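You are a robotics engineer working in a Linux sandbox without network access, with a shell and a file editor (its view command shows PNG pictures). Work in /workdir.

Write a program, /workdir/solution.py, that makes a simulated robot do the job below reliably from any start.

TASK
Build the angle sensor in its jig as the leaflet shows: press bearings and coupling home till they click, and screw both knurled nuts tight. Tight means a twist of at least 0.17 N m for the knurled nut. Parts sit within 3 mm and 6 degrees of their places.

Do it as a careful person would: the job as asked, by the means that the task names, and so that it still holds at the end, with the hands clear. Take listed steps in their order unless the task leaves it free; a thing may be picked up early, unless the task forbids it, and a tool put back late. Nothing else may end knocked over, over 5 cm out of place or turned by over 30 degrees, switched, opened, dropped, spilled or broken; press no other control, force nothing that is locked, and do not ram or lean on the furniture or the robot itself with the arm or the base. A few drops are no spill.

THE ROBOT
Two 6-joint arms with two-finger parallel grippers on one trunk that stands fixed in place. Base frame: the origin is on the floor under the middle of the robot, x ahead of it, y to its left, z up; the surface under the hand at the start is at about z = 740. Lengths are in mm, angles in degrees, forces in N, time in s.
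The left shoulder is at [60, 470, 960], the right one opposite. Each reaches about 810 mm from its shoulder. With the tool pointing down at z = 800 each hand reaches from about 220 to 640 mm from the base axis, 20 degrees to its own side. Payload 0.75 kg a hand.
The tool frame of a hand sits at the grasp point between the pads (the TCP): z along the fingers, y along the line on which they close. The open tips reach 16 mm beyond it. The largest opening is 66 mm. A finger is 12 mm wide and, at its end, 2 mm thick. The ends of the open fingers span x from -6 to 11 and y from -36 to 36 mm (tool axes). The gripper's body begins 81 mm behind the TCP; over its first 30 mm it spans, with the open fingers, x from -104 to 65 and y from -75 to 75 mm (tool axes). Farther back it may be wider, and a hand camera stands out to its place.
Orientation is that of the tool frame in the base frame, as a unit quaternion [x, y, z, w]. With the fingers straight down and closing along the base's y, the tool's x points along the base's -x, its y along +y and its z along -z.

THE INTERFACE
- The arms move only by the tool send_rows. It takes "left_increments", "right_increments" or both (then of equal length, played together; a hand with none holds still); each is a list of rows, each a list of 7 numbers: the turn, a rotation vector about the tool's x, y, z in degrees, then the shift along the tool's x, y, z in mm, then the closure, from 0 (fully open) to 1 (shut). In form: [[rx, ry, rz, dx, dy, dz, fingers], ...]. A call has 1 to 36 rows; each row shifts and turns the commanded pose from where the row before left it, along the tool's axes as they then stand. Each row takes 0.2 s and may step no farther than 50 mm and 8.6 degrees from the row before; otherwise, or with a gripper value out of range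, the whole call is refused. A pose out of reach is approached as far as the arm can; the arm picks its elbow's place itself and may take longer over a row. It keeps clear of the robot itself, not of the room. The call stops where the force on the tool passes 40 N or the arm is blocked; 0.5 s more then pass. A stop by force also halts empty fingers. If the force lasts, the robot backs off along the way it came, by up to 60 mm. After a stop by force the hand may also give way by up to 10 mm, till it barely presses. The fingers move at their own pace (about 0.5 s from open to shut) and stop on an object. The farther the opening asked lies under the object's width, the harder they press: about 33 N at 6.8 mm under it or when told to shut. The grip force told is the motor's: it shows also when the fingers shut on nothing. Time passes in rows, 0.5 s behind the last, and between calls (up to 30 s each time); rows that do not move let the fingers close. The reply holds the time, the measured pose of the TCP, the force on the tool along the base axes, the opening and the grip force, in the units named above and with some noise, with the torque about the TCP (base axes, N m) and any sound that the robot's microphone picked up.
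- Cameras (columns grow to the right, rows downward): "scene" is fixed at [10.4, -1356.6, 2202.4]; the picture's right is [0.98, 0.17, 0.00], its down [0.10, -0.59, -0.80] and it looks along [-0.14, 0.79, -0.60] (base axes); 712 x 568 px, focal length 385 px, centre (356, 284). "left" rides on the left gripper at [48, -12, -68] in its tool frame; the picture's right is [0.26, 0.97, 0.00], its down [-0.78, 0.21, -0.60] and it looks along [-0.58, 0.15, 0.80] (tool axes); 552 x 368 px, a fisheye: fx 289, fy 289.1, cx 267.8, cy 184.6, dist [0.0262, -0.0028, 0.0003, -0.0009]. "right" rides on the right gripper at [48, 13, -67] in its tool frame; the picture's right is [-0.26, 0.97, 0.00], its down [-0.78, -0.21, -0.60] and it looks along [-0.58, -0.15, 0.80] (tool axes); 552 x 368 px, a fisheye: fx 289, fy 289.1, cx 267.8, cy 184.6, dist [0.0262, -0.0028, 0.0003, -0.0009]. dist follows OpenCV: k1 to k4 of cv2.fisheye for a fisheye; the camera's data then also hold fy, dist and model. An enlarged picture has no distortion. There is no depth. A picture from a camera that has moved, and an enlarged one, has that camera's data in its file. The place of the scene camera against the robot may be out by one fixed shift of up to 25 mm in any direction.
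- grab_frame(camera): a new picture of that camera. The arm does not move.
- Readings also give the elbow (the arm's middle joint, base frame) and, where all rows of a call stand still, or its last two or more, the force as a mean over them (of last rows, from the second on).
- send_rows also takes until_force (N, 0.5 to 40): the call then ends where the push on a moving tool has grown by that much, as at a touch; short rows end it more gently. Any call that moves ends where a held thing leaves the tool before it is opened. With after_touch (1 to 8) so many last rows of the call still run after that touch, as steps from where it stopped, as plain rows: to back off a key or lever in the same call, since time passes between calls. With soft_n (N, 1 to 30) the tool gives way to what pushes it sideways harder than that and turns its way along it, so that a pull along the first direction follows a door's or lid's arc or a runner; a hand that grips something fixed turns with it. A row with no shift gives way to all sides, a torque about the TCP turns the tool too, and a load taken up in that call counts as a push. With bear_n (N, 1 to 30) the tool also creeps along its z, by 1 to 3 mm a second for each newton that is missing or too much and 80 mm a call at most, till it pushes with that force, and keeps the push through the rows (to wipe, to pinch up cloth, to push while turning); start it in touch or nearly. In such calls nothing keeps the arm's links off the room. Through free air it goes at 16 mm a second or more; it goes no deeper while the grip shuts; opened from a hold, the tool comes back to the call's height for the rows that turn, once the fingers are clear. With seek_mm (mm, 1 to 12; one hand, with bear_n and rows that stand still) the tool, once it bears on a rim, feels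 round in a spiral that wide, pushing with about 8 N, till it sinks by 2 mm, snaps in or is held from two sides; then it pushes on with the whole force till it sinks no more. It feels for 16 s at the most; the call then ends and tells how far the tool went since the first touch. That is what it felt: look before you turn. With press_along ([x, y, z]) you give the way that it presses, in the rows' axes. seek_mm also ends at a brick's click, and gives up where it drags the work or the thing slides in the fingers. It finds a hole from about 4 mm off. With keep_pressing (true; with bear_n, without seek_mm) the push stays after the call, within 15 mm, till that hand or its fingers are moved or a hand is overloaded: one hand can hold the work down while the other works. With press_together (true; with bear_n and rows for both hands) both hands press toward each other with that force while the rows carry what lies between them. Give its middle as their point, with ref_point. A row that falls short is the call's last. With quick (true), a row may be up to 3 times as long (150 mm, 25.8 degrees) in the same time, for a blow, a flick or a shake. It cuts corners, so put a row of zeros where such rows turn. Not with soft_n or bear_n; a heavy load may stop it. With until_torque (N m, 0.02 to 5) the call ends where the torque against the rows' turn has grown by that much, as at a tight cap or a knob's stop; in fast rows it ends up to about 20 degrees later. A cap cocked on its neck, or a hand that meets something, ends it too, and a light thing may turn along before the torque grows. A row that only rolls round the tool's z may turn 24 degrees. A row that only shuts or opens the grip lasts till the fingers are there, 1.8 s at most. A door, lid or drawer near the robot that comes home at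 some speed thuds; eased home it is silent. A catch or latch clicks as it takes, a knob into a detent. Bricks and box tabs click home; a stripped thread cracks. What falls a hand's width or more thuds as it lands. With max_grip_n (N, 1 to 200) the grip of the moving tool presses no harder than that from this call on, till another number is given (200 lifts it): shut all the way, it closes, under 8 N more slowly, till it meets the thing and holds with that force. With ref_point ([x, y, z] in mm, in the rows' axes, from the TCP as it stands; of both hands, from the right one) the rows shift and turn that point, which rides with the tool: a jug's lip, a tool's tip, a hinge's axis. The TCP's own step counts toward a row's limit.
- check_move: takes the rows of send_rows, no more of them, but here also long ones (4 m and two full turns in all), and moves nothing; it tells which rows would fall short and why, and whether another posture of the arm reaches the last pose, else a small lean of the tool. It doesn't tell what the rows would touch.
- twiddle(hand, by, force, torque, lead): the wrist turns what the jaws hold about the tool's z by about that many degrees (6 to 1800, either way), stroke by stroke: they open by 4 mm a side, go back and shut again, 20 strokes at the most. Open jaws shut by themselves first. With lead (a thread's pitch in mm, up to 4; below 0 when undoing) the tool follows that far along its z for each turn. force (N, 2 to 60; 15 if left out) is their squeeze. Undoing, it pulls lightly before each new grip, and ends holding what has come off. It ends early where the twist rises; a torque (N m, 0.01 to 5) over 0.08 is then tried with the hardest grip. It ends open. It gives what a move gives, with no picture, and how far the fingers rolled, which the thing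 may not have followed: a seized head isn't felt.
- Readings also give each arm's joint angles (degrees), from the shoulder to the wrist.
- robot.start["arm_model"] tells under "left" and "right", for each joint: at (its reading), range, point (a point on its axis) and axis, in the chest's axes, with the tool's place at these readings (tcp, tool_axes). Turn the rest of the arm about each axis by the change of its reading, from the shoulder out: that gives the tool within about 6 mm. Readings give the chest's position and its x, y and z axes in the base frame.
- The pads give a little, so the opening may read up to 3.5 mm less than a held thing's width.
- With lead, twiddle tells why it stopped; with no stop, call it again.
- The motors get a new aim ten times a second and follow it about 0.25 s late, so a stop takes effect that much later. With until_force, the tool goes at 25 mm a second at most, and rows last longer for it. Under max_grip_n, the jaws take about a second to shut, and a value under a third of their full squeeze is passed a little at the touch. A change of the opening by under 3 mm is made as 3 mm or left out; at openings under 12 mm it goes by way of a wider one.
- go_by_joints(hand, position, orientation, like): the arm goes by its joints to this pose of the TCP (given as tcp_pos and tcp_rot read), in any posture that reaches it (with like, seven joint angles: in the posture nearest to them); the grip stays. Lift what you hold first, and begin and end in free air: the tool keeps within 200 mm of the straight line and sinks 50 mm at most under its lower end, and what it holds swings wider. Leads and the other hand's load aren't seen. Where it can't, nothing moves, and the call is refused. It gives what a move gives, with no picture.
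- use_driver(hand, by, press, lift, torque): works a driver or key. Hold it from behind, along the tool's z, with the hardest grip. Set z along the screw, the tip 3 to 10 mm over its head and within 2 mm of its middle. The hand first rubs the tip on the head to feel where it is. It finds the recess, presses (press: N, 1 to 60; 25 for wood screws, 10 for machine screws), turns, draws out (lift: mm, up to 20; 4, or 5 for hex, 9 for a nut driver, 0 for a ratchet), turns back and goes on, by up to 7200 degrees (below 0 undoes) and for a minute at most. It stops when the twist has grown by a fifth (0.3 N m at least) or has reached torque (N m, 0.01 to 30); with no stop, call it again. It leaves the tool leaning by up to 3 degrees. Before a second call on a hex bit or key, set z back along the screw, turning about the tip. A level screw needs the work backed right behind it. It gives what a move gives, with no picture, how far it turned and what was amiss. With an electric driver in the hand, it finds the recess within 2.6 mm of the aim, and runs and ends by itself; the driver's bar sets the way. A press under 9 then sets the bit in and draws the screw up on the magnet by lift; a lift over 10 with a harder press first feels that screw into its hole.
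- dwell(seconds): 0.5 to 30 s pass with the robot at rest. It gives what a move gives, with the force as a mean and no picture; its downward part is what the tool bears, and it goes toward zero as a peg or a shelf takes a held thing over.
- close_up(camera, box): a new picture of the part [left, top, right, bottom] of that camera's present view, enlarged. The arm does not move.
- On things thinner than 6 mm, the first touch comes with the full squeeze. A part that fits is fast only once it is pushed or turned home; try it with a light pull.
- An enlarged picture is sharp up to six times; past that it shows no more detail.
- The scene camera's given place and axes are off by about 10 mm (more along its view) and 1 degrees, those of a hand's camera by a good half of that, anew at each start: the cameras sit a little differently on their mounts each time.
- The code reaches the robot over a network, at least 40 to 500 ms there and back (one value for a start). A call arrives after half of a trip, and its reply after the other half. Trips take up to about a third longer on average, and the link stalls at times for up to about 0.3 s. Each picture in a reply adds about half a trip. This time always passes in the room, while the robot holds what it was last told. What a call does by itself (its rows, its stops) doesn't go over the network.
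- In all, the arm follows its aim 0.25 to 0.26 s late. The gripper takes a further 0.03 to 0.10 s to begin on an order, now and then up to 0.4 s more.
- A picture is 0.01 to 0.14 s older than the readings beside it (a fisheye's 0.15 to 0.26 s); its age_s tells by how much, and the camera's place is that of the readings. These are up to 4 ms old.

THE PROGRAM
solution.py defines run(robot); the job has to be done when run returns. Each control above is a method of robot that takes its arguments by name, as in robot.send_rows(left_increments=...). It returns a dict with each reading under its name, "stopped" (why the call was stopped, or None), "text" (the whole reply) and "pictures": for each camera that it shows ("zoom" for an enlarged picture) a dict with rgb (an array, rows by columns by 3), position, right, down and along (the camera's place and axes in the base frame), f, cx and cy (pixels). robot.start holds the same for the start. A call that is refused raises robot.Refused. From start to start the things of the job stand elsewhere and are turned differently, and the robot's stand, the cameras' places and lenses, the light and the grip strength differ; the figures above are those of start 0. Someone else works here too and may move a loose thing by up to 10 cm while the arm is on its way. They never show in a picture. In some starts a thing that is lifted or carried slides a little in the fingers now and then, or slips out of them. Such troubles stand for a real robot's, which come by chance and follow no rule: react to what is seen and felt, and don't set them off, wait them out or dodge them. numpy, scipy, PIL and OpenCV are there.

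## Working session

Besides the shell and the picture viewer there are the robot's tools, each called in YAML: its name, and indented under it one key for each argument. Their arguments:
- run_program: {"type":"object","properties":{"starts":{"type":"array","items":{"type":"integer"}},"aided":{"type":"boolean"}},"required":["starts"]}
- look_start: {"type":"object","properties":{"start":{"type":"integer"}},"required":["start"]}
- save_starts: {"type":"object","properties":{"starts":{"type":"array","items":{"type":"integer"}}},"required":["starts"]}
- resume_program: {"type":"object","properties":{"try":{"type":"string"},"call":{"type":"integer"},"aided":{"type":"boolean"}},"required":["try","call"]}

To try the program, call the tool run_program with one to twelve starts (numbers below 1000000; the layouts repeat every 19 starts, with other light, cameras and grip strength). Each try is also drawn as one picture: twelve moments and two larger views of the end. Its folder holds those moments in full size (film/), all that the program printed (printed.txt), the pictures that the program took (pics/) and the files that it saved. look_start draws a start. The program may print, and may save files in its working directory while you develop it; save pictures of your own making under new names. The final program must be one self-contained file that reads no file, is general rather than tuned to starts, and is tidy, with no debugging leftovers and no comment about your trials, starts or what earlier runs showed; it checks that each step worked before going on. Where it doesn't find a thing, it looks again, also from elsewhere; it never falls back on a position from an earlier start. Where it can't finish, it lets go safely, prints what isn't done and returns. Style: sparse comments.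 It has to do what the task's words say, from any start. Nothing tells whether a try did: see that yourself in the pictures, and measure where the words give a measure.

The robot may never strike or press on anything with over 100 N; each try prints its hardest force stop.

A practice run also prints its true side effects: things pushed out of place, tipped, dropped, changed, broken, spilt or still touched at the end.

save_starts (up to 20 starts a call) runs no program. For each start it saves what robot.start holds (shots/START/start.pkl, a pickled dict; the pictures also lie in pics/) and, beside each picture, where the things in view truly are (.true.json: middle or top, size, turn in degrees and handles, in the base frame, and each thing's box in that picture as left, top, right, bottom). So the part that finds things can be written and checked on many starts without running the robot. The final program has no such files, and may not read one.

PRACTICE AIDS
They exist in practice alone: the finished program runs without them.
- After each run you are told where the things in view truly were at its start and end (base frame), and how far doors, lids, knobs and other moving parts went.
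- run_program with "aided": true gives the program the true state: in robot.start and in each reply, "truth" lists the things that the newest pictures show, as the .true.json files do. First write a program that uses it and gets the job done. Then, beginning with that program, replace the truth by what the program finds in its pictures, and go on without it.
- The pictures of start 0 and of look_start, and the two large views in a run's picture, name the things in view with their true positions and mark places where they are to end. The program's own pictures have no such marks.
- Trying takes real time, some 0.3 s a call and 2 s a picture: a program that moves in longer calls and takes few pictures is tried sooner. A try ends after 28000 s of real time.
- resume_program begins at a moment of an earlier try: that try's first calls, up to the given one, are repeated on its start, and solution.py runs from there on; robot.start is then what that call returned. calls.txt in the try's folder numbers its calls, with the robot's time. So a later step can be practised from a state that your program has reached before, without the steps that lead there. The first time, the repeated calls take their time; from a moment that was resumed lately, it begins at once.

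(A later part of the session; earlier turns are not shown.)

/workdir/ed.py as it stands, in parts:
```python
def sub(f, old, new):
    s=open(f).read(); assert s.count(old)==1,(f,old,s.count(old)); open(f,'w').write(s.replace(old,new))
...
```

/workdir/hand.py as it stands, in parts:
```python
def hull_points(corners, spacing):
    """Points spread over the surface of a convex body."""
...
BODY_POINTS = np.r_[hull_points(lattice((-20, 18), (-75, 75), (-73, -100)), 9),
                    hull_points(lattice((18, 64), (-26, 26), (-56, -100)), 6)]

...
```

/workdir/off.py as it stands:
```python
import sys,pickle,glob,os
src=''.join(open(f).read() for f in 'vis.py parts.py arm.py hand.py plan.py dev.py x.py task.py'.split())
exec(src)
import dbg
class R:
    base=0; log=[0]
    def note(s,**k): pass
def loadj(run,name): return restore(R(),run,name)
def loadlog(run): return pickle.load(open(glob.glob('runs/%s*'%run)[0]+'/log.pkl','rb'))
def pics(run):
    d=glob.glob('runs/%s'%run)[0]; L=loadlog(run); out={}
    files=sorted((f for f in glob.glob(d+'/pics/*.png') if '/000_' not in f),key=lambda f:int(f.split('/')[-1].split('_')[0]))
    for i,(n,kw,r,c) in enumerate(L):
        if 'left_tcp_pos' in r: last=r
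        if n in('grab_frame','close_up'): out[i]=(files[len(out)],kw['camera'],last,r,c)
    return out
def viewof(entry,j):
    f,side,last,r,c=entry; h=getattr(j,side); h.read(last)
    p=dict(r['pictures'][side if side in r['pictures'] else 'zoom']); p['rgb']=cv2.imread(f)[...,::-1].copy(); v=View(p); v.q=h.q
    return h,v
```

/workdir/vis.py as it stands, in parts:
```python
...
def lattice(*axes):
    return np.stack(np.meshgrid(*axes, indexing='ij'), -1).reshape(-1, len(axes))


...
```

```bash
cd /workdir && cat plan.py && sed -n 1,330p task.py
```

```text
CORNER = np.array([8.5, 0, 16])
SAFE_Z = 885.0
HEADINGS = np.arange(-180, 180, 5)


def up(height):
    return pose((0, 0, height))


def spin(angle):
    return yawed((0, 0, 0), angle)


def tipped(angle):
    return pose(R=rot([0, np.radians(angle), 0]))


def grasp_pose(heading, tilt, low, back=1.0):
    """The tool's pose round an upright part, with the fingers' lowest corner low above the part's foot."""
    T = tool_pose((0, 0, 0), 0, tilt)
    T[:3, 3] = (-back, 0, low) - T[:3, :3] @ CORNER
    return spin(heading) @ T


def loose_grasp(tilt, height):
    """The tool's pose, leaning any way against a part's axis, with the pads on that axis at this height."""
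    T = tool_pose((0, 0, 0), 0, tilt)
    T[:3, 3] = (0, 0, height) - T[:3, :3] @ (3.5, 0, 13)
    return T


def merit(hand, T, points, things, rise):
    """How well a pose suits the arm and how much room it leaves round the hand; under 0 it is cramped."""
    comfort = hand.posture(T)[1]
    if comfort > -4:
        comfort = min(comfort, hand.posture(up(rise) @ T)[1] + 4)
    if comfort <= -4:
        return comfort
    room = clearance(apply(T, points), things)
    least = min(room, comfort / 2, 5)
    return least if least < 0 else least + 0.3 * min(room, 8) + 0.1 * min(comfort, 25)


def merits(hand, place, grasp, gap, things, rise=45, headings=HEADINGS):
    """The merits of a grasp that is turned round the axis of a part at place."""
    points = hand_points(gap)
    return np.array([merit(hand, place @ spin(h) @ grasp, points, things, rise) for h in headings])
# Width and middle height of where the fingers take it, height of the fingertips over its foot, play of the open fingers.
GRIPS = {'bearing': (30, 4.5, 3.5, 14), 'coil': (25.9, 13, 15, 14), 'rotor': (9.7, 38, 50, 14),
         'collar': (18, 5, 3, 14), 'pillar': (16, 21, 29, 14), 'bridge': (38, 8, 8, 7), 'nut': (25.2, 9, 6, 14),
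         'coupling': (24, 10, 3, 14)}
TILTS = (30, 35, 40, 45)
TWO_WAY = ('bearing', 'coil', 'collar', 'pillar')
# The angles by which a fallen part can come to rest tipped.
TIPS = {'bearing': [90], 'coil': [90], 'rotor': [32.5, 60, 90], 'collar': [90], 'pillar': [90], 'bridge': [],
        'nut': [90, 180], 'coupling': [90, 180]}
TIDY, FALLEN = [2, 2, 0.2, 0.1, 0.1, 2], [3, 3, 1.5, 4, 4, 5]


class Part:
    """A part is 'loose', 'held', 'missing' or 'mounted'; T is its pose on the fixture named by frame."""

    def __init__(self, kind, tray, at):
        self.kind, self.shape, self.tray, self.frame, self.T = kind, SHAPES[kind], tray, tray, pose(at)
        self.width, self.middle, self.low, self.play = GRIPS[kind]
        self.state, self.doubt, self.colour, self.shades = 'loose', TIDY, None, np.zeros((0, 3))
        self.leads, self.mirages = [], []
        self.points = np.r_[self.shape.edges(np.array([999.0, 0, 0]))[0], np.zeros((1, 3))]
        self.height = self.points[:, 2].max()

    def resting(self, tip):
        """Its pose on a flat top when tipped by this angle, with its middle over the origin."""
        T = tipped(tip) @ up(-self.height / 2)
        return up(-apply(T, self.points)[:, 2].min()) @ T

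    def sits(self, at):
        """Whether it sits on the plate at this place."""
        off = self.T[:3, 3] - at
        return self.frame == 'plate' and np.hypot(*off[:2]) < 3 and off[2] < 2.2 and self.T[2, 2] > np.cos(np.radians(5.5))


class Bench:
    """What stands where, as the hands' cameras show it."""

    def __init__(self, robot):
        self.robot = robot
        self.left, self.right = Hand(robot, 'left', 'coil tray'), Hand(robot, 'right', 'kit tray')
        self.parts = [Part(kind, tray, at) for tray, items in TRAYS.items() for kind, at in items]

    def standing(self, frame, but=None):
        return [p for p in self.parts if p.frame == frame and p.state in ('loose', 'mounted') and p is not but]

    def things(self, frame, but=None):
        return [(SHAPES[frame], np.eye(4))] + [(p.shape, p.T) for p in self.standing(frame, but)]

    def around(self, hand, but=None):
        """All that stands in a hand's half of the bench, in the base frame."""
        return ([(s, hand.place(frame) @ T) for frame in hand.places for s, T in self.things(frame, but)]
                + [(SHAPES['jig'], hand.place('plate')), (SHAPES['bench'], up(TABLE_Z))])

    def where(self, hand, part):
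        return hand.place(part.frame) @ part.T

    def ground(self, hand, P):
        """Height of what lies under these points."""
        z = np.full(len(P), TABLE_Z)
        for name, frame, top in (hand.tray, hand.tray, TRAY_Z), ('jig', 'plate', JIG_Z), ('plate', 'plate', PLATE_Z):
            z[(np.abs(apply(inv(hand.place(frame)), P)[:, :2]) < HALF_SIZE[name]).all(1)] = top
        return z

    def sight(self, hand, view, frame, but=None):
        hiding = [(but.shape, but.T)] if but and but.frame == frame and but.state != 'held' else []
        return hand.sight([view], frame, self.things(frame, but), hiding=hiding)

    def look(self, hand, but=None):
        """Takes a picture of the plate and of what the hand holds."""
        for _ in range(3):
            view = hand.snap()
            if hand.load:
                if hand.gap < 3:
                    raise Trouble('a part has slipped out of the fingers')
                hand.see_load(view)
            if self.sight(hand, view, 'plate', but):
                return view
            hand.loosen('plate', 2, 1)
        raise Trouble('the plate does not look as it should')

    def colour(self, hand, view, coil, T):
        """The colour of the flanges of a coil at T, or None if too little of them shows."""
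        W, a = hand.world_in(view), np.arange(24) * np.pi / 12
        rings = [np.c_[r * np.cos(a), r * np.sin(a), z + 0 * a] for r, z in ((9, 26), (9, 0), (13, 24), (13, 2))]
        P = apply(W @ T, np.concatenate(rings))
        things = [(s, W @ B) for s, B in self.around(hand, coil) + [(coil.shape, T)]] + hand.blockers()
        P = P[view.inside(view.project(P)) & ~hidden(np.zeros(3), P, things, -0.15)]
        if len(P) < 15:
            return None
        r, g, b = np.median(view.sample(view.project(P)[None])[0], 0)
        print('  colour', r, g, b)  # DEV
        return 'blue' if b > r else 'yellow' if g - b > 0.45 * (r - b) else 'red'

    def shades(self, hand, view, part, T):
        """The colours that show within the outline of a part at T, as two hues and a brightness."""
        W, middle = hand.world_in(view), np.array([0, 0, part.height / 2])
        P = apply(W @ T, middle + 0.8 * (part.points - middle))
        things = [(s, W @ B) for s, B in self.around(hand, part)] + hand.blockers()
        P = P[view.inside(view.project(P)) & ~hidden(np.zeros(3), P, things, -0.15)]
        rgb = view.sample(view.project(P)[None])[0] if len(P) >= 30 else np.zeros((0, 3))
        return np.log(rgb + 20) @ [[1, 0, 0.08], [-1, 1, 0.08], [0, -1, 0.08]]

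    def resembles(self, hand, view, part, T):
        """The share of the colours at T that the part has shown before."""
        shades = self.shades(hand, view, part, T)
        if not len(shades) or part.kind == 'coil' and part.colour not in (None, self.colour(hand, view, part, T)):
            return 0
        if not len(part.shades):
            return 1
        return np.mean(np.percentile(np.linalg.norm(shades[:, None] - part.shades, axis=-1), 6, axis=1) < 0.2)

    def survey(self, hand):
        """Finds the camera's seat, the hand's tray and the plate, and learns the arm's errors."""
        s = hand.sign
        for x, y, heading in (410, 280, -10), (450, 330, 0), (380, 240, -25), (470, 250, -15):
            hand.jump(tool_pose((x, y * s, 1020), heading * s, 0))
            hand.move(tool_pose((x, y * s, 1015), heading * s, 0))
            tray_view = hand.snap()
            if hand.find_mount(tray_view) > 0.3 and hand.scan(
                    tray_view, hand.tray, self.things(hand.tray), (540, 280 * s, TRAY_Z), (170, 130)):
                break
        else:
            raise Trouble('the %s cannot be found' % hand.tray)
        for x, y, z, heading in (430, 110, 950, -44), (450, 40, 960, -20), (400, 80, 1000, -30):
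            hand.move(tool_pose((x, y * s, z), heading * s, 15))
            if hand.scan(hand.snap(), 'plate', self.things('plate'), (540, 0, PLATE_Z), (60, 60)):
                break
        else:
            raise Trouble('the stator plate cannot be found')
        for part in self.standing(hand.tray):
            part.shades = self.shades(hand, tray_view, part, self.where(hand, part))
            if part.kind == 'coil':
                part.colour = self.colour(hand, tray_view, part, self.where(hand, part))
        for x, y, heading in (-70, 10, -10), (-20, 70, -80):
            hand.move(tool_pose(hand.place('plate')[:3, 3] + (x, y * s, 125), heading * s, 35))
            self.look(hand)

    def candidates(self, hand, view, part, near, tip):
        """The likeliest poses in a picture of a part that rests, tipped by this angle, somewhere near a point."""
        W, things, rest, found = hand.world_in(view), [(part.shape, np.eye(4))], part.resting(tip), []
        taken = np.array([self.where(hand, p)[:3, 3] for frame in hand.places for p in self.standing(frame, part)] + [[0, 0, 0]])
        yaws = (range(0, 180, 3) if part.kind == 'bridge' else [0] if tip % 180 == 0
                else range(0, 180 if part.kind in TWO_WAY else 360, 10))
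        fine, tiles = np.arange(-17.5, 18, 2.5), np.arange(-150, 151, 37.5)
        for tile in lattice(tiles, tiles, [0]):
            spots = near + tile + lattice(fine, fine, [0])
            spots[:, 2] = self.ground(hand, spots)
            spots = spots[np.linalg.norm((spots[:, None] - taken)[..., :2], axis=-1).min(1) > 15]
            best = []
            for yaw in yaws if len(spots) else ():
                middle = spots.mean(0)
                P, way = outline(view, things, W @ yawed(middle, yaw) @ rest, (), 100)
                if P is None:
                    break
                score = likeness(view, P + ((spots - middle) @ W[:3, :3].T)[:, None], way)
                best.append((score.max(), yawed(spots[score.argmax()], yaw) @ rest))
            found += sorted(best, key=lambda f: -f[0])[:2]
        return [T for _, T in sorted(found, key=lambda f: -f[0])[:8]]

    def spot(self, hand, view, part, near, places):
        """The best match for a missing part in one picture: at one of its own places, or anywhere that is free."""
        others, fits = self.around(hand, part), [(0, None)]
        strays = [T for tip in [0] + TIPS[part.kind] for T in self.candidates(hand, view, part, near, tip)]
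        for k, guess in enumerate(places + strays):
            T, share = hand.see(view, part.shape, guess, FALLEN, others, 5)
            if share > 0.3:
                T, share = hand.see(view, part.shape, T, FALLEN, others, 4)
            nested = k < len(places) and np.hypot(*(T - guess)[:2, 3]) < 3.5
            if share > 0.3 and (nested or clearance(apply(up(3) @ T, part.points), others) > -2):
                like = self.resembles(hand, view, part, T)
                print('  option %d share %.2f like %.2f' % (k, share, like), nested, T[:3, 3], T[:3, 2])  # DEV
                if like > 0.3 and sum(np.linalg.norm(T[:3, 3] - p) < 8 for p in part.mirages) < 2:
                    fits.append((share + 0.05 * nested + 0.1 * (like - 1), T))
        return max(fits, key=lambda f: f[0])

    def peer(self, hand, near):
        """Takes a picture of the bench round a point."""
        shoulder = hand.chain.points[1]
        way = np.array([near[0], hand.sign * max(hand.sign * near[1], -80)]) - shoulder[:2]
        far = np.clip(np.linalg.norm(way), 360, 800)
        tilt = max(0, (far - 580) / 8)
        at = shoulder[:2] + way / np.linalg.norm(way) * (far - 45 - 4.5 * tilt)
        hand.closure = 0.0
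        hand.travel(tool_pose((*at, 895), np.degrees(np.arctan2(way[1], way[0])), tilt), SAFE_Z)
        return hand.snap()

    def find(self, hand, part, seats):
        """Searches for a missing part from one place after another; a faint match is looked at again."""
        last = self.where(hand, part)[:3, 3]
        part.leads = [last] + [p for p in part.leads if np.hypot(*(p - last)[:2]) > 50]
        rings = [(r * np.cos(a), r * np.sin(a), 0) for r, n in ((0, 1), (90, 4), (190, 8)) for a in np.arange(n) * 2 * np.pi / n]
        for near in [lead + shift for shift in rings for lead in part.leads]:
            faint = None
            for _ in range(2):
                view = self.peer(hand, near)
                if not any([self.sight(hand, view, frame, part) for frame in hand.places]):
                    hand.scan(view, hand.tray, self.things(hand.tray), hand.place(hand.tray)[:3, 3], (120, 120))
                places = [self.where(hand, part)] + [hand.place('plate') @ seat for seat in seats]
                score, T = self.spot(hand, view, part, near, places)
                print('found', part.kind, score, T is not None and (T[:3, 3], T[:3, 2]), hand.robot.base + len(hand.robot.log) - 1)  # DEV
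                if score > 0.56 or score > 0.4 and faint is not None and np.linalg.norm(T[:3, 3] - faint) < 8:
                    part.frame = min(hand.places, key=lambda name: np.linalg.norm(hand.place(name)[:3, 3] - T[:3, 3]))
                    part.T, part.state, part.doubt = inv(hand.place(part.frame)) @ T, 'loose', FALLEN
                    return
                if score < 0.33:
                    break
                faint = T[:3, 3]
                near = faint + (25, 25 * hand.sign, 0) * np.sign(faint - near)
        raise Lost('the %s cannot be found' % part.kind)


class Job(Bench):
    def __init__(self, robot):
        super().__init__(robot)
        self.busy = None

    def aside(self, hand):
        return tool_pose((400, 290 * hand.sign, 960), -15 * hand.sign, 15)

    def park(self, hand):
        hand.travel(self.aside(hand), SAFE_Z + 15)

    def begin(self):
        for hand in self.left, self.right:
            hand.jump(self.aside(hand))
        for hand in self.right, self.left:
            self.persist(self.use(hand), self.survey)

    def use(self, hand):
        """Clears the middle of the bench for this hand."""
        if self.busy not in (None, hand):
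            self.persist(self.busy, self.park)
        self.busy = hand
        return hand

    def plan(self, hand, part, at, rise):
        """The grasp that leaves most room both where a part is and at its seat, after its merit."""
        things, options, here = self.around(hand, part), [], self.where(hand, part)
        upright = here[2, 2] > 0.95
        allowed = np.ones((len(HEADINGS),) * 2, bool)
        if part.kind == 'bridge':
            allowed = ((HEADINGS[:, None] - HEADINGS) % 180 == 0) & (np.abs(np.sin(np.radians(HEADINGS))) < 0.8)
        flips = [np.eye(4)] + [up(part.height) @ tipped(180)] * (part.kind in TWO_WAY and not upright)
        for tilt in TILTS:
            grasp = grasp_pose(0, tilt, part.low, 1 if upright else 4)
            give = merits(hand, hand.place('plate') @ pose(at), grasp, part.width + 5, things, rise)
            for flip in flips:
                take = merits(hand, here @ flip, grasp, part.width + part.play, things)[:, None]
                least = np.minimum(take, give)
                score = np.where(allowed, least + 0.2 * (take + give) * (least > 0), -99).max(1)
                options.append((score.max(), flip, spin(HEADINGS[score.argmax()]) @ grasp))
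        score, flip, grasp = max(options, key=lambda o: o[0])
        part.T = part.T @ flip
        print('plan', part.kind, '%.2f' % score, self.where(hand, part)[:3, 3], (self.where(hand, part) @ grasp)[:3, 2])  # DEV
        return score, grasp

    def rests(self, hand, part):
        """Poses in which to put a part down on a free patch: upright, or else lying with its foot away from the arm."""
        things, reach = self.around(hand, part), np.hypot(*part.points[:, :2].T).max() + part.height / 2
        spots = apply(hand.place(hand.tray), lattice(np.arange(-240, 241, 15), np.arange(-180, 181, 15), [0]))
        spots[:, 2] = self.ground(hand, spots)
        ring = np.array([apply(spin(a), (reach, 0, 0)) for a in range(0, 360, 20)])
        for spot in spots[np.argsort(np.linalg.norm(spots - (440, 280 * hand.sign, 0), axis=1))]:
            if np.ptp(self.ground(hand, spot + ring)) == 0 and clearance(spot + np.r_[ring, ring / 2], things) > 25:
                way = hand.chain.points[1] - spot
                turns = [] if part.kind == 'bridge' else sorted(range(-150, 181, 30), key=abs)
                return [pose(spot)] + [yawed(spot, np.degrees(np.arctan2(way[1], way[0])) + t) @ part.resting(90) for t in turns]
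        raise Lost('there is no room to put down the %s' % part.kind)

    def best_rest(self, hand, part, rests, grasp):
        """The rank and the pose of the first of these rests that a grasp allows."""
        for rank, rest in enumerate(rests):
            scores = merits(hand, rest, grasp, part.width + part.play, self.around(hand, part), headings=HEADINGS[::2])
            if scores.max() > 1:
                return rank, rest @ spin(HEADINGS[::2][scores.argmax()])
        return len(rests), None

    def turn_over(self, hand, part, colour):
        """Brings a part that lies awkwardly into a handier pose."""
        rests, options = self.rests(hand, part), []
        for tilt in range(-180, 180, 15):
            grasp = loose_grasp(tilt, part.middle)
            take = merits(hand, self.where(hand, part), grasp, part.width + part.play, self.around(hand, part))
            if take.max() > -1:
                rank, _ = self.best_rest(hand, part, rests, grasp)
                options.append((rank - min(take.max(), 3), rank, spin(HEADINGS[take.argmax()]) @ grasp))
        _, rank, grasp = min(options + [(99, len(rests), None)], key=lambda o: o[0])
        print('turn over', rank, grasp is not None and (self.where(hand, part) @ grasp)[:3, [0, 2]].T)  # DEV
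        if rank == len(rests):
            raise Lost('there is no way to take the %s' % part.kind)
        self.pick(hand, part, grasp, colour)
        self.put_down(hand, part)

    def pick(self, hand, part, grasp, colour):
        """Takes a part and lifts it."""
        hand.closure = hand.closure_for(part.width + part.play)
        hand.travel(up(45) @ self.where(hand, part) @ grasp, SAFE_Z)
        for height in (14, 0):
            view = hand.snap()
            self.sight(hand, view, part.frame, part)
            T, share = hand.see(view, part.shape, self.where(hand, part), part.doubt, self.around(hand, part))
            if share < 0.36:
                part.state, part.mirages = 'missing', part.mirages + [self.where(hand, part)[:3, 3]]
                raise Trouble('the %s is not where it was' % part.kind)
            part.T = inv(hand.place(part.frame)) @ T
            if part.kind == 'coil':
                part.colour = self.colour(hand, view, part, T) or colour
                if part.colour != colour:
                    raise Trouble('this coil is %s' % part.colour)
            part.shades = np.r_[part.shades, self.shades(hand, view, part, T)]
            hand.move(up(height) @ T @ grasp, 7 + height)
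        hand.settle(T @ grasp, 1.3, 1.0, point=CORNER)
        show(hand, 'down', T @ grasp)  # DEV
        hand.grip(-9)
        show(hand, 'shut', T @ grasp)  # DEV
        if abs(hand.gap - part.width + 1.8) > 2.5:
            hand.grip(part.width + part.play)
            part.state = 'missing'
            raise Trouble('the fingers missed the %s' % part.kind)
        held = inv(hand.tool) @ T
        held[1, 3] -= apply(held, (0, 0, part.middle))[1]
        hand.load, part.state, part.leads, part.mirages = (part.shape, held), 'held', [], []
        hand.move(up(15) @ hand.tool, 5, learn=0)
        hand.see_load(hand.snap())

    def over(self, hand, seat, z):
        """The tool's pose that holds the load upright over its seat, with its foot at height z."""
        return hand.place('plate') @ up(z - seat[2, 3]) @ seat @ inv(hand.load[1])

    def foot(self, hand):
```

```bash
cd /workdir && sed -n 331,630p task.py; cat dev.py x.py ed.py ev2.py
```

```text
        return (inv(hand.place('plate')) @ hand.tool @ hand.load[1])[:3, 3]

    def transport(self, hand, part, goal):
        """Takes the load to this pose, over all that stands on the bench."""
        T = goal @ inv(hand.load[1])
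        hang = max(U[2, 3] - apply(U @ hand.load[1], part.points)[:, 2].min() for U in (T, hand.tool))
        hand.travel(T, max(SAFE_Z, 848 + hang))

    def put_down(self, hand, part):
        """Sets the load down on a free patch of the tray or the bench."""
        _, goal = self.best_rest(hand, part, self.rests(hand, part), inv(hand.load[1]))
        if goal is None:
            raise Lost('there is no way to put down the %s' % part.kind)
        self.transport(hand, part, up(12) @ goal)
        view = hand.snap()
        hand.see_load(view)
        self.sight(hand, view, hand.tray)
        for depth in (0.5, 1.5, 3):
            hand.move(up(-depth) @ goal @ inv(hand.load[1]), 4, learn=0)
            if (hand.tool @ hand.load[1])[2, 3] < goal[2, 3] + 0.7:
                break
        part.frame, part.T = hand.tray, inv(hand.place(hand.tray)) @ hand.tool @ hand.load[1]
        hand.grip(part.width + part.play)
        hand.load, part.state, part.doubt = None, 'loose', FALLEN
        hand.move(up(30) @ hand.tool, 8, learn=0)

    def carry(self, hand, part, at, top):
        """Brings the load over its seat, turned as suits the way it sits in the fingers. Gives the seat."""
        headings = np.array([0, 180]) if part.kind == 'bridge' else HEADINGS
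        for _ in range(3):
            scores = merits(hand, hand.place('plate') @ pose(at) @ up(1.2), inv(hand.load[1]), part.width + 5,
                            self.around(hand), top - at[2] + 20, headings)
            print('  seat merit %.2f' % scores.max())  # DEV
            if scores.max() < -0.7:
                break
            seat = yawed(at, headings[scores.argmax()])
            self.transport(hand, part, hand.place('plate') @ up(top + 20 - at[2]) @ seat)
            self.look(hand)
            if self.has_room(hand, part, seat):
                return seat
        self.put_down(hand, part)
        raise Trouble('the %s has to be taken anew' % part.kind)

    def has_room(self, hand, part, seat):
        return merit(hand, self.over(hand, seat, seat[2, 3] + 1.2), hand_points(part.width + 5), self.around(hand), 0) > -1.2

    def lower(self, hand, seat, z, enough):
        """Lowers the load toward height z, a little harder each time, till it is no higher than enough."""
        extra, back = 0, (hand.chain.points[1] - hand.tool[:3, 3]) * [1, 1, 0]
        for _ in range(4):
            hand.move(pose(0.35 * extra * back / np.linalg.norm(back)) @ self.over(hand, seat, z - extra), 4, learn=0)
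            foot = self.foot(hand)
            print('  lower to %.1f extra %.1f' % (z, extra), foot - [*seat[:2, 3], 0], 'F', hand.force)  # DEV
            if foot[2] < enough:
                return True
            if foot[2] - z + extra > 7.5:
                break
            extra += min(foot[2] - z, 2)
        return False

    def enter(self, hand, part, seat, mouth):
        """Brings the load past a height at which it has to slip onto or into something."""
        for _ in range(6):
            hand.move(self.over(hand, seat, mouth + 5), 10)
            self.look(hand)
            if not self.has_room(hand, part, seat):
                raise Trouble('the %s has slid in the fingers' % part.kind)
            hand.settle(self.over(hand, seat, mouth + 5), 0.5, 2, point=hand.load[1][:3, 3])
            print('  hover', self.foot(hand) - [*seat[:2, 3], 0], hand.reply['clock'])  # DEV
            inside = max(mouth - 4, seat[2, 3])
            if self.lower(hand, seat, inside, inside + 1.5):
                return
            hand.loosen('plate', 0.3, 0.2)
        raise Trouble('the %s would not go in' % part.kind)

    def push(self, hand, goal, point):
        """Pushes straight down with a point of the tool, harder and harder, till something clicks."""
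        for force in (6, 12, 18, 23, 27, 31, 34):
            if hand.clicked or np.linalg.norm(hand.force) > 35:
                break
            last, aim = hand.aim, hand.bearing_down(hand.joints_for(goal()), force, point)
            hand.send([last + (aim - last) * t for t in (0.5, 1, 1, 1)])
            show(hand, 'push %d' % force, goal()); print('    ', truth(hand, 'coupl'), truth(hand, 'rotor'))  # DEV

    def insert(self, hand, part, seat, mouths):
        z = seat[2, 3]
        for mouth in mouths:
            self.enter(hand, part, seat, mouth)
        for _ in range(4):
            if part.kind == 'coupling':
                self.push(hand, lambda: self.over(hand, seat, self.foot(hand)[2] - 0.5), hand.load[1][:3, 3])
                if hand.clicked:
                    return
                hand.move(self.over(hand, seat, self.foot(hand)[2]), 4, learn=0)
                self.look(hand)
            elif self.foot(hand)[2] < z + 1.2 or self.lower(hand, seat, z, z + 1.2):
                return
            else:
                self.enter(hand, part, seat, self.foot(hand)[2])
        raise Trouble('the %s would not go home' % part.kind)

    def release(self, hand, part, seat, top):
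        """Lets go of the load on its seat and sees that it sits there."""
        clear = up(max(top - seat[2, 3], 20)) @ self.over(hand, seat, seat[2, 3])
        hand.grip(part.width + 5)
        hand.load, part.state, part.frame, part.T = None, 'missing', 'plate', seat
        for each in self.left, self.right:
            each.loosen('plate', 0.5, 0.3)
        hand.move(clear, 6, learn=0)
        self.inspect(hand, part, seat, top)

    def inspect(self, hand, part, seat, top):
        view, others = self.look(hand, part), self.around(hand, part)
        fits = [hand.see(view, part.shape, hand.place('plate') @ up(h) @ seat, [1, 1, 1.5, 3, 3, 2], others, 6)
                for h in np.arange(0, top - seat[2, 3] + 3, 4)]
        T, share = max([(fits[0][0], fits[0][1] + 0.08)] + fits[1:], key=lambda f: f[1])
        print('INSPECT', part.kind, '%.2f' % share, untwist(inv(hand.place('plate') @ seat) @ T), [(t['centre'], t['tilt']) for t in hand.reply.get('truth', []) if part.kind in t['name'] and np.hypot(*(np.array(t['centre'][:2]) - (540, 0) - seat[:2, 3])) < 10])  # DEV
        if share < 0.3:
            raise Trouble('the %s is not on its seat' % part.kind)
        part.state, part.T, part.doubt = 'loose', inv(hand.place('plate')) @ T, FALLEN

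    def recover(self, hand, trouble):
        print('Once more, since', trouble)
        for part in self.parts:
            if part.state == 'held' and (hand.clicked or abs(hand.gap - part.width) > 8):
                hand.load, part.state, part.leads = None, 'missing', [hand.tool[:3, 3]]
        if hand.aim is None:
            if not hand.load:
                hand.closure = hand.closure_for(hand.gap + 6)
            hand.regain()
        tell(self, hand)  # DEV

    def persist(self, hand, action, *args):
        """Repeats an action, from wherever things stand, till it works."""
        for _ in range(12):
            try:
                return action(hand, *args)
            except Trouble as trouble:
                self.recover(hand, trouble)
        raise Lost('it went wrong too often')

    def attempt(self, hand, kind, at, mouths, colour):
        parts = [p for p in self.parts if p.kind == kind and p.state != 'mounted']
        parts = [p for p in parts if p.colour == colour] or [p for p in parts if p.colour is None] or parts
        for part in parts:
            if part.state == 'missing':
                self.find(hand, part, [pose((*at[:2], z)) for z in np.arange(at[2], mouths[0] + 2, 5)])
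            if part.state == 'loose' and part.sits(at):
                return part
        part = next((p for p in parts if p.state == 'held'), None)
        if not part:
            parts = [p for p in parts if p.doubt == FALLEN] or parts
            plans = [(*self.plan(hand, p, at, mouths[0] - at[2] + 20), p) for p in parts]
            score, grasp, part = max(plans, key=lambda o: o[0])
            hand.clicked = False
            if score < -0.5:
                self.turn_over(hand, part, colour)
                raise Trouble('the %s lay awkwardly' % kind)
            self.pick(hand, part, grasp, colour)
        seat = self.carry(hand, part, at, mouths[0])
        self.insert(hand, part, seat, mouths)
        self.release(hand, part, seat, mouths[0])
        if not part.sits(at):
            raise (Lost if hand.clicked else Trouble)('the %s does not sit right' % kind)
        return part

    def mount(self, kind, at, mouths, colour=None):
        """Puts a part on the plate; mouths are the heights at which it has to find its way."""
        print('== MOUNT', kind, colour, self.busy.reply['clock'], self.robot.base + len(self.robot.log) - 1)  # DEV
        hand = self.use(self.left if kind in dict(TRAYS[self.left.tray]) else self.right)
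        part = self.persist(hand, self.attempt, kind, at, mouths, colour)
        part.state, part.T = 'mounted', pose(at)
        return hand, part

    def press(self, hand, part, gap):
        """Presses a bearing with both fingertips till it clicks."""
        face, things = pose(part.T[:3, 3] + (0, 0, part.height)), self.around(hand)
        _, tilt, heading = max((m, t, h) for t in TILTS for h, m in zip(
            HEADINGS, merits(hand, hand.place('plate') @ face, grasp_pose(0, t, 2.5), gap, things, 20)))
        print('press', _, tilt, heading)  # DEV

        def tips(height):
            return hand.place('plate') @ face @ grasp_pose(heading, tilt, height)

        hand.grip(gap)
        hand.move(tips(22))
        hand.move(tips(5), 8)
        self.look(hand)
        hand.settle(tips(5), 0.7, 2, point=CORNER)
        hand.move(tips(-1), 3, learn=0)
        show(hand, 'touch', tips(0))  # DEV
        self.push(hand, lambda: tips(-0.5), CORNER)
        hand.move(tips(15), 5, learn=0)
        hand.loosen('plate', 0.5, 0.3)
        if not hand.clicked:
            raise Trouble('the bearing has not clicked')

    def fit_bearing(self, home, mouths, gap):
        hand, part = self.mount('bearing', (0, 0, home + 1), mouths)
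        if not hand.clicked:
            self.persist(hand, self.press, part, gap)
        part.T[2, 3] = home

    def fit_nut(self, stud):
        _, nut = self.mount('nut', (*stud, 55.6), [59.3])
        hand = self.use(self.left if stud[1] > 0 else self.right)
        keep(self.robot, self, 'nut%d' % (stud[1] > 0))  # DEV
        self.persist(hand, self.screw, nut, 50)

    def arc(self, hand, nut, seat):
        """The tilt and the headings, clockwise, of the longest stroke round a nut."""
        place, options = hand.place('plate') @ pose((*nut.T[:2, 3], seat)), []
        for tilt in TILTS:
            free = merits(hand, place, grasp_pose(0, tilt, nut.low), nut.width + 9, self.around(hand, nut), 30) > 1.5
            for run in np.split(HEADINGS, np.flatnonzero(~free)):
                options.append((min(len(run[1:]), 25), -abs(tilt - 34), tilt, run[1:]))
        _, _, tilt, run = max(options, key=lambda o: o[:2])
        if len(run) < 7:
            raise Lost('no room to turn a nut')
        print('arc', tilt, run)  # DEV
        return tilt, run.mean() + np.linspace(0.5, -0.5, 16) * min(np.ptp(run), 120)

    def screw(self, hand, nut, seat):
        """Turns a nut down its stud, stroke by stroke, till the twist shows that it is tight."""
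        tilt, arc = self.arc(hand, nut, seat)
        shut, wide, short = 1.0, hand.closure_for(nut.width + 9), arc.mean() + np.linspace(8, -8, 5)

        def fingers_at(heading, lift=0):
            return hand.place('plate') @ pose(nut.T[:3, 3] + (0, 0, lift)) @ grasp_pose(heading, tilt, nut.low)

        def sweep(headings, closure, lift, learn):
            path = [hand.q] * (1 + (closure != hand.closure))
            for heading in headings:
                path.append(hand.joints_for(fingers_at(heading, lift), path[-1]))
            hand.follow(path[1:], learn, [closure] * (len(path) - 1))
            return hand.torque[2]

        def measure():
            view = self.look(hand)
            T, _ = hand.see(view, nut.shape, self.where(hand, nut), [0.4, 0.4, 1.5, 1, 1, 1], self.around(hand, nut))
            print('  nut z', nut.T[2, 3], (inv(hand.place('plate')) @ T)[2, 3])  # DEV
            nut.T[2, 3] = (inv(hand.place('plate')) @ T)[2, 3]

        def go_back(start, end):
            sweep(np.linspace(start, end, 2 + int(abs(end - start) / 8))[1:], wide, 0, 0.3)
            hand.loosen('plate', 0.3, 0.2)

        def probe(start, closure):
            go_back(start, short[0])
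            measure()
            hand.settle(fingers_at(short[0]), 1, 1.5, point=CORNER)
            twist = sweep(short[1:], closure, -1, 0)
            hand.grip(nut.width + 9)
            return twist

        hand.closure = wide
        hand.travel(fingers_at(arc[0], 25), SAFE_Z)
        measure()
        hand.move(fingers_at(arc[0]), 7)
        hand.settle(fingers_at(arc[0]), 1, 1.5, point=CORNER)
        for stroke in range(60):
            if stroke % 3 == 0 or nut.T[2, 3] < seat + 0.9:
                measure()
            for leg in np.split(arc[1:], 5 if nut.T[2, 3] < seat + 0.8 else 1):
                twist = sweep(leg, shut, -1, 0)
                print('  leg', stroke, '%.0f z %.2f' % (leg[-1], nut.T[2, 3]), hand.torque, hand.gap)  # DEV
                if twist > 0.2:
                    break
            else:
                nut.T[2, 3] = max(nut.T[2, 3] - np.ptp(arc) / 360, seat)
                go_back(arc[-1], arc[0])
                continue
            hand.grip(nut.width + 9)
            idle, *firm = probe(leg[-1], wide), probe(short[-1], shut), probe(short[-1], shut)
            print('  TWIST', twist, idle, firm, nut.T[2, 3])  # DEV
            if max(twist, *firm) - idle > 0.24 and max(firm) - idle > 0.1:
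                hand.move(fingers_at(short[-1], 25), 6, learn=0)
                if nut.T[2, 3] > seat + 1.5:
                    raise Lost('a nut binds above its seat')
                nut.T[2, 3] = seat
                return
            go_back(short[-1], arc[0])
        raise Lost('a nut would not get tight')

    def steps(self):
        coils = [(5, 'red'), (0, 'yellow'), (4, 'blue'), (1, 'blue'), (3, 'yellow'), (2, 'red')]
        return [
            ('first bearing', self.fit_bearing, 0, [4], 20),
            *[(colour + ' coil', self.mount, 'coil', (*POLES[k], 0), [30], colour) for k, colour in coils],
            ('rotor', self.mount, 'rotor', (0, 0, 2), [9]),
            ('collar', self.mount, 'collar', (0, 0, 31), [72]),
            *[('pillar', self.mount, 'pillar', (*stud, 0), [59.3]) for stud in STUDS],
            ('bridge', self.mount, 'bridge', (0, 0, 42), [72, 59.3]),
            ('second bearing', self.fit_bearing, 50, [72, 54], 22),
            *[('nut', self.fit_nut, stud) for stud in STUDS],
            ('coupling', self.mount, 'coupling', (0, 0, 62), [72]),
        ]
import sys, pickle, time, traceback
np.set_printoptions(precision=2, suppress=True, linewidth=190)
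class Logged:
    def __init__(s, robot):
        s.r = robot; s.start = robot.start; s.Refused = robot.Refused; s.log = [('start', {}, s.slim(robot.start), {})]; s.base = 0
    def slim(s, r):
        r = dict(r)
        if 'pictures' in r: r['pictures'] = {k: {a: b for a, b in p.items() if a != 'rgb'} for k, p in r['pictures'].items()}
        return r
    def note(s, things=None, T=None, blockers=(), **kw):
        d = s.log[-1][3]; d.update(kw)
        if things is not None:
            names = {id(v): k for k, v in {**SHAPES, **FINGERS}.items()}
            d.setdefault('draw', []).append(([(names.get(id(a)), T @ B) for a, B in things], [(names.get(id(a)), B) for a, B in blockers]))
    def __getattr__(s, name):
        f = getattr(s.r, name)
        def call(**kw):
            t = time.time(); r = f(**kw); s.log.append((name, kw, s.slim(r), {'real': time.time() - t})); return r
        return call
def logged(main):
    def run(robot):
        out = sys.stdout; sys.stdout = open('out.txt', 'w', buffering=1); R = Logged(robot); t = time.time()
        try: main(R)
        except BaseException: traceback.print_exc(file=sys.stdout); print('EXC', traceback.format_exc()[-600:], file=out)
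        finally:
            pickle.dump(R.log, open('log.pkl', 'wb')); sys.stdout = out; print('calls', len(R.log) - 1, 'real %.0f' % (time.time() - t), 'cpu %.0f' % time.process_time())
    return run
def _named(robot):
    d = {'robot': robot, **{'s:' + k: v for k, v in SHAPES.items()}, **{'f:%d' % k: v for k, v in FINGERS.items()}}
    d.update({'c:' + k: v for k, v in globals().items() if isinstance(v, type) and getattr(v, '__module__', None) == Shape.__module__})
    return d
def keep(robot, obj, name):
    ids = {id(v): k for k, v in _named(robot).items()}
    class P(pickle.Pickler):
        def persistent_id(s, o): return ids.get(id(o))
    n = robot.base + len(robot.log) - 1
    with open('ck_%s.pkl' % name, 'wb') as f: P(f).dump((n, obj))
    print('CHECKPOINT', name, 'call', n)
def restore(robot, run, name):
    d = _named(robot)
    class U(pickle.Unpickler):
        def persistent_load(s, k): return d[k]
    robot.base, obj = U(open('/workdir/runs/%s/ck_%s.pkl' % (run, name), 'rb')).load()
    return obj
def show(h, what, T=None):
    print(' ', what, 't', h.reply['clock'], 'miss', untwist(h.tool @ inv(T), apply(T, CORNER)) if T is not None else '', 'F', h.force, 'gap', h.gap, h.reply[h.side + '_gripper_force'], h.reply['stopped'] or '', [l for l in h.reply['text'].split('\n') if 'hear' in l])
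def tell(j, h):
    robot = j.robot; r = robot.dwell(seconds=0.5); h.read(r)
    odd = [p for p in j.parts if p.state in ('held', 'missing') or p.state == 'loose' and p.doubt == FALLEN]
    print('TROUBLE', [(p.kind, p.state) for p in odd], h.reply['clock'], h.tool[:3, 3], h.gap, [(t['name'], t['centre'], t['tilt'], t['yaw']) for t in r.get('truth', []) if any(p.kind in t['name'] for p in odd)])
    keep(robot, j, 't%d' % (robot.base + len(robot.log) - 1))
def go(robot, j, first=0, last=99):
    for i, (name, action, *args) in list(enumerate(j.steps()))[first:last]:
        action(*args); keep(robot, j, 's%d' % (i + 1))
    j.park(j.busy); print('ALL DONE', j.busy.reply['clock'])
def truth(h, name):
    c=[x for x in h.reply.get('truth',[]) if name in x['name']]
    return c and ((np.array(c[0]['centre'])-(540,0,773)).tolist(), c[0]['tilt'])
def sub(f, old, new):
    s=open(f).read(); assert s.count(old)==1,(f,old,s.count(old)); open(f,'w').write(s.replace(old,new))
def block(f, a, b, new):
    s=open(f).read(); i=s.index(a); k=s.index(b,i) if b else len(s); open(f,'w').write(s[:i]+new+s[k:])
exec(open('off.py').read())
import io,contextlib,time
def quiet(f,*a):
    with contextlib.redirect_stdout(io.StringIO()): return f(*a)
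j=loadj('038_start9','s7')
fresh=Job.__new__(Job); 
for p in j.parts:
    q=Part(p.kind,p.tray,(0,0,0)); p.middle=q.middle; p.low=q.low; p.shades=q.shades; p.mirages=[]
h=j.right
class Done(Exception): pass
def pick(hand,part,grasp,colour):
    hand.load=(part.shape,inv(grasp)); part.state='held'
def put(hand,part):
    r,goal=j.best_rest(hand,part,j.rests(hand,part),inv(hand.load[1])); part.T=inv(hand.place(part.frame))@goal; part.state='loose'; hand.load=None; print('   put',r,goal[:3,3],goal[:3,2])
j.pick=pick; j.put_down=put
for kind,at,rise in (('nut',(0,64,55.6),24),('rotor',(0,0,2),27),('coupling',(0,0,62),30),('pillar',(0,64,0),79),('collar',(0,0,31),61)):
    p=[p for p in j.parts if p.kind==kind][0]; T0=p.T
    for tip in TIPS[kind]:
      for yaw in (0,90,200) if tip!=180 else (0,):
        p.T=inv(h.place(p.frame))@yawed((470,-150,740),yaw)@p.resting(tip); t=time.time(); print(kind,tip,yaw,end=': ')
        for k in range(4):
            s,g=quiet(j.plan,h,p,at,rise); print('%.1f'%s,end=' ')
            if s>=-0.5: break
            try: j.turn_over(h,p,None)
            except Lost as e: print(e); break
        print('t %.0f'%(time.time()-t))
    p.T=T0
```

```bash
cd /workdir && python3 - <<'E'
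from ed import *
sub('hand.py', """                    hull_points(lattice((18, 64), (-26, 26), (-56, -100)), 6)]""", """                    hull_points(lattice((18, 64), (-26, 26), (-56, -100)), 6),
                    hull_points(lattice((-104, -55), (-25, 25), (-90, -135)), 12)]""")
E
timeout 550 python3 ev2.py 2>&1 | tail -60
```

```text
 [-0.41 -0.3  -0.86]]
   put 1 [ 447.43 -269.62  752.6 ] [-0.89 -0.46  0.  ]
t 26
nut 90 200: 10.1 t 1
nut 180 0: -7.7 turn over 2 [[ 0.71 -0.    0.71]
 [ 0.71 -0.   -0.71]]
   put 2 [ 448.21 -273.16  752.6 ] [-1.    0.05  0.  ]
10.2 t 11
rotor 32.5 0: 12.4 t 1
rotor 32.5 90: 12.4 t 1
rotor 32.5 200: 12.3 t 1
rotor 60 0: 11.8 t 1
rotor 60 90: 12.1 t 1
rotor 60 200: 12.4 t 1
rotor 90 0: -20.6 turn over 0 [[-0.87 -0.25  0.43]
 [-0.5   0.43 -0.75]]
   put 0 [ 411.66 -278.    740.  ] [0. 0. 1.]
12.4 t 8
rotor 90 90: -7.7 turn over 0 [[-0.32 -0.87  0.38]
 [ 0.56 -0.5  -0.66]]
   put 0 [ 411.66 -278.    740.  ] [0. 0. 1.]
12.4 t 7
rotor 90 200: 12.3 t 1
coupling 90 0: -9.9 turn over 1 [[ 0.87  0.09  0.49]
 [ 0.5  -0.15 -0.85]]
   put 1 [ 452.76 -266.86  752.  ] [-0.89 -0.46  0.  ]
-1.1 turn over 1 [[-0.81 -0.32  0.49]
 [-0.38 -0.36 -0.85]]
   put 1 [ 452.76 -266.86  752.  ] [-0.89 -0.46  0.  ]
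-1.1 turn over 1 [[-0.81 -0.32  0.49]
 [-0.38 -0.36 -0.85]]
   put 1 [ 452.76 -266.86  752.  ] [-0.89 -0.46  0.  ]
-1.1 turn over 1 [[-0.81 -0.32  0.49]
 [-0.38 -0.36 -0.85]]
   put 1 [ 452.76 -266.86  752.  ] [-0.89 -0.46  0.  ]
t 27
coupling 90 90: -4.9 turn over 1 [[ 0.    0.87  0.5 ]
 [-0.    0.5  -0.87]]
   put 1 [ 452.76 -266.86  752.  ] [-0.89 -0.46  0.  ]
-1.1 turn over 1 [[-0.81 -0.32  0.49]
 [-0.38 -0.36 -0.85]]
   put 1 [ 452.76 -266.86  752.  ] [-0.89 -0.46  0.  ]
-1.1 turn over 1 [[-0.81 -0.32  0.49]
 [-0.38 -0.36 -0.85]]
   put 1 [ 452.76 -266.86  752.  ] [-0.89 -0.46  0.  ]
-1.1 turn over 1 [[-0.81 -0.32  0.49]
 [-0.38 -0.36 -0.85]]
   put 1 [ 452.76 -266.86  752.  ] [-0.89 -0.46  0.  ]
t 28
coupling 90 200: 12.3 t 1
coupling 180 0: -7.5 turn over 3 [[-0.7   0.12 -0.71]
 [ 0.7  -0.12 -0.71]]
   put 3 [ 448.23 -261.89  752.  ] [-0.54 -0.84  0.  ]
12.4 t 10
pillar 90 0: 7.7 t 1
pillar 90 90: 7.6 t 1
pillar 90 200: 7.6 t 1
collar 90 0: 12.0 t 1
collar 90 90: 11.9 t 1
collar 90 200: 11.9 t 1
```

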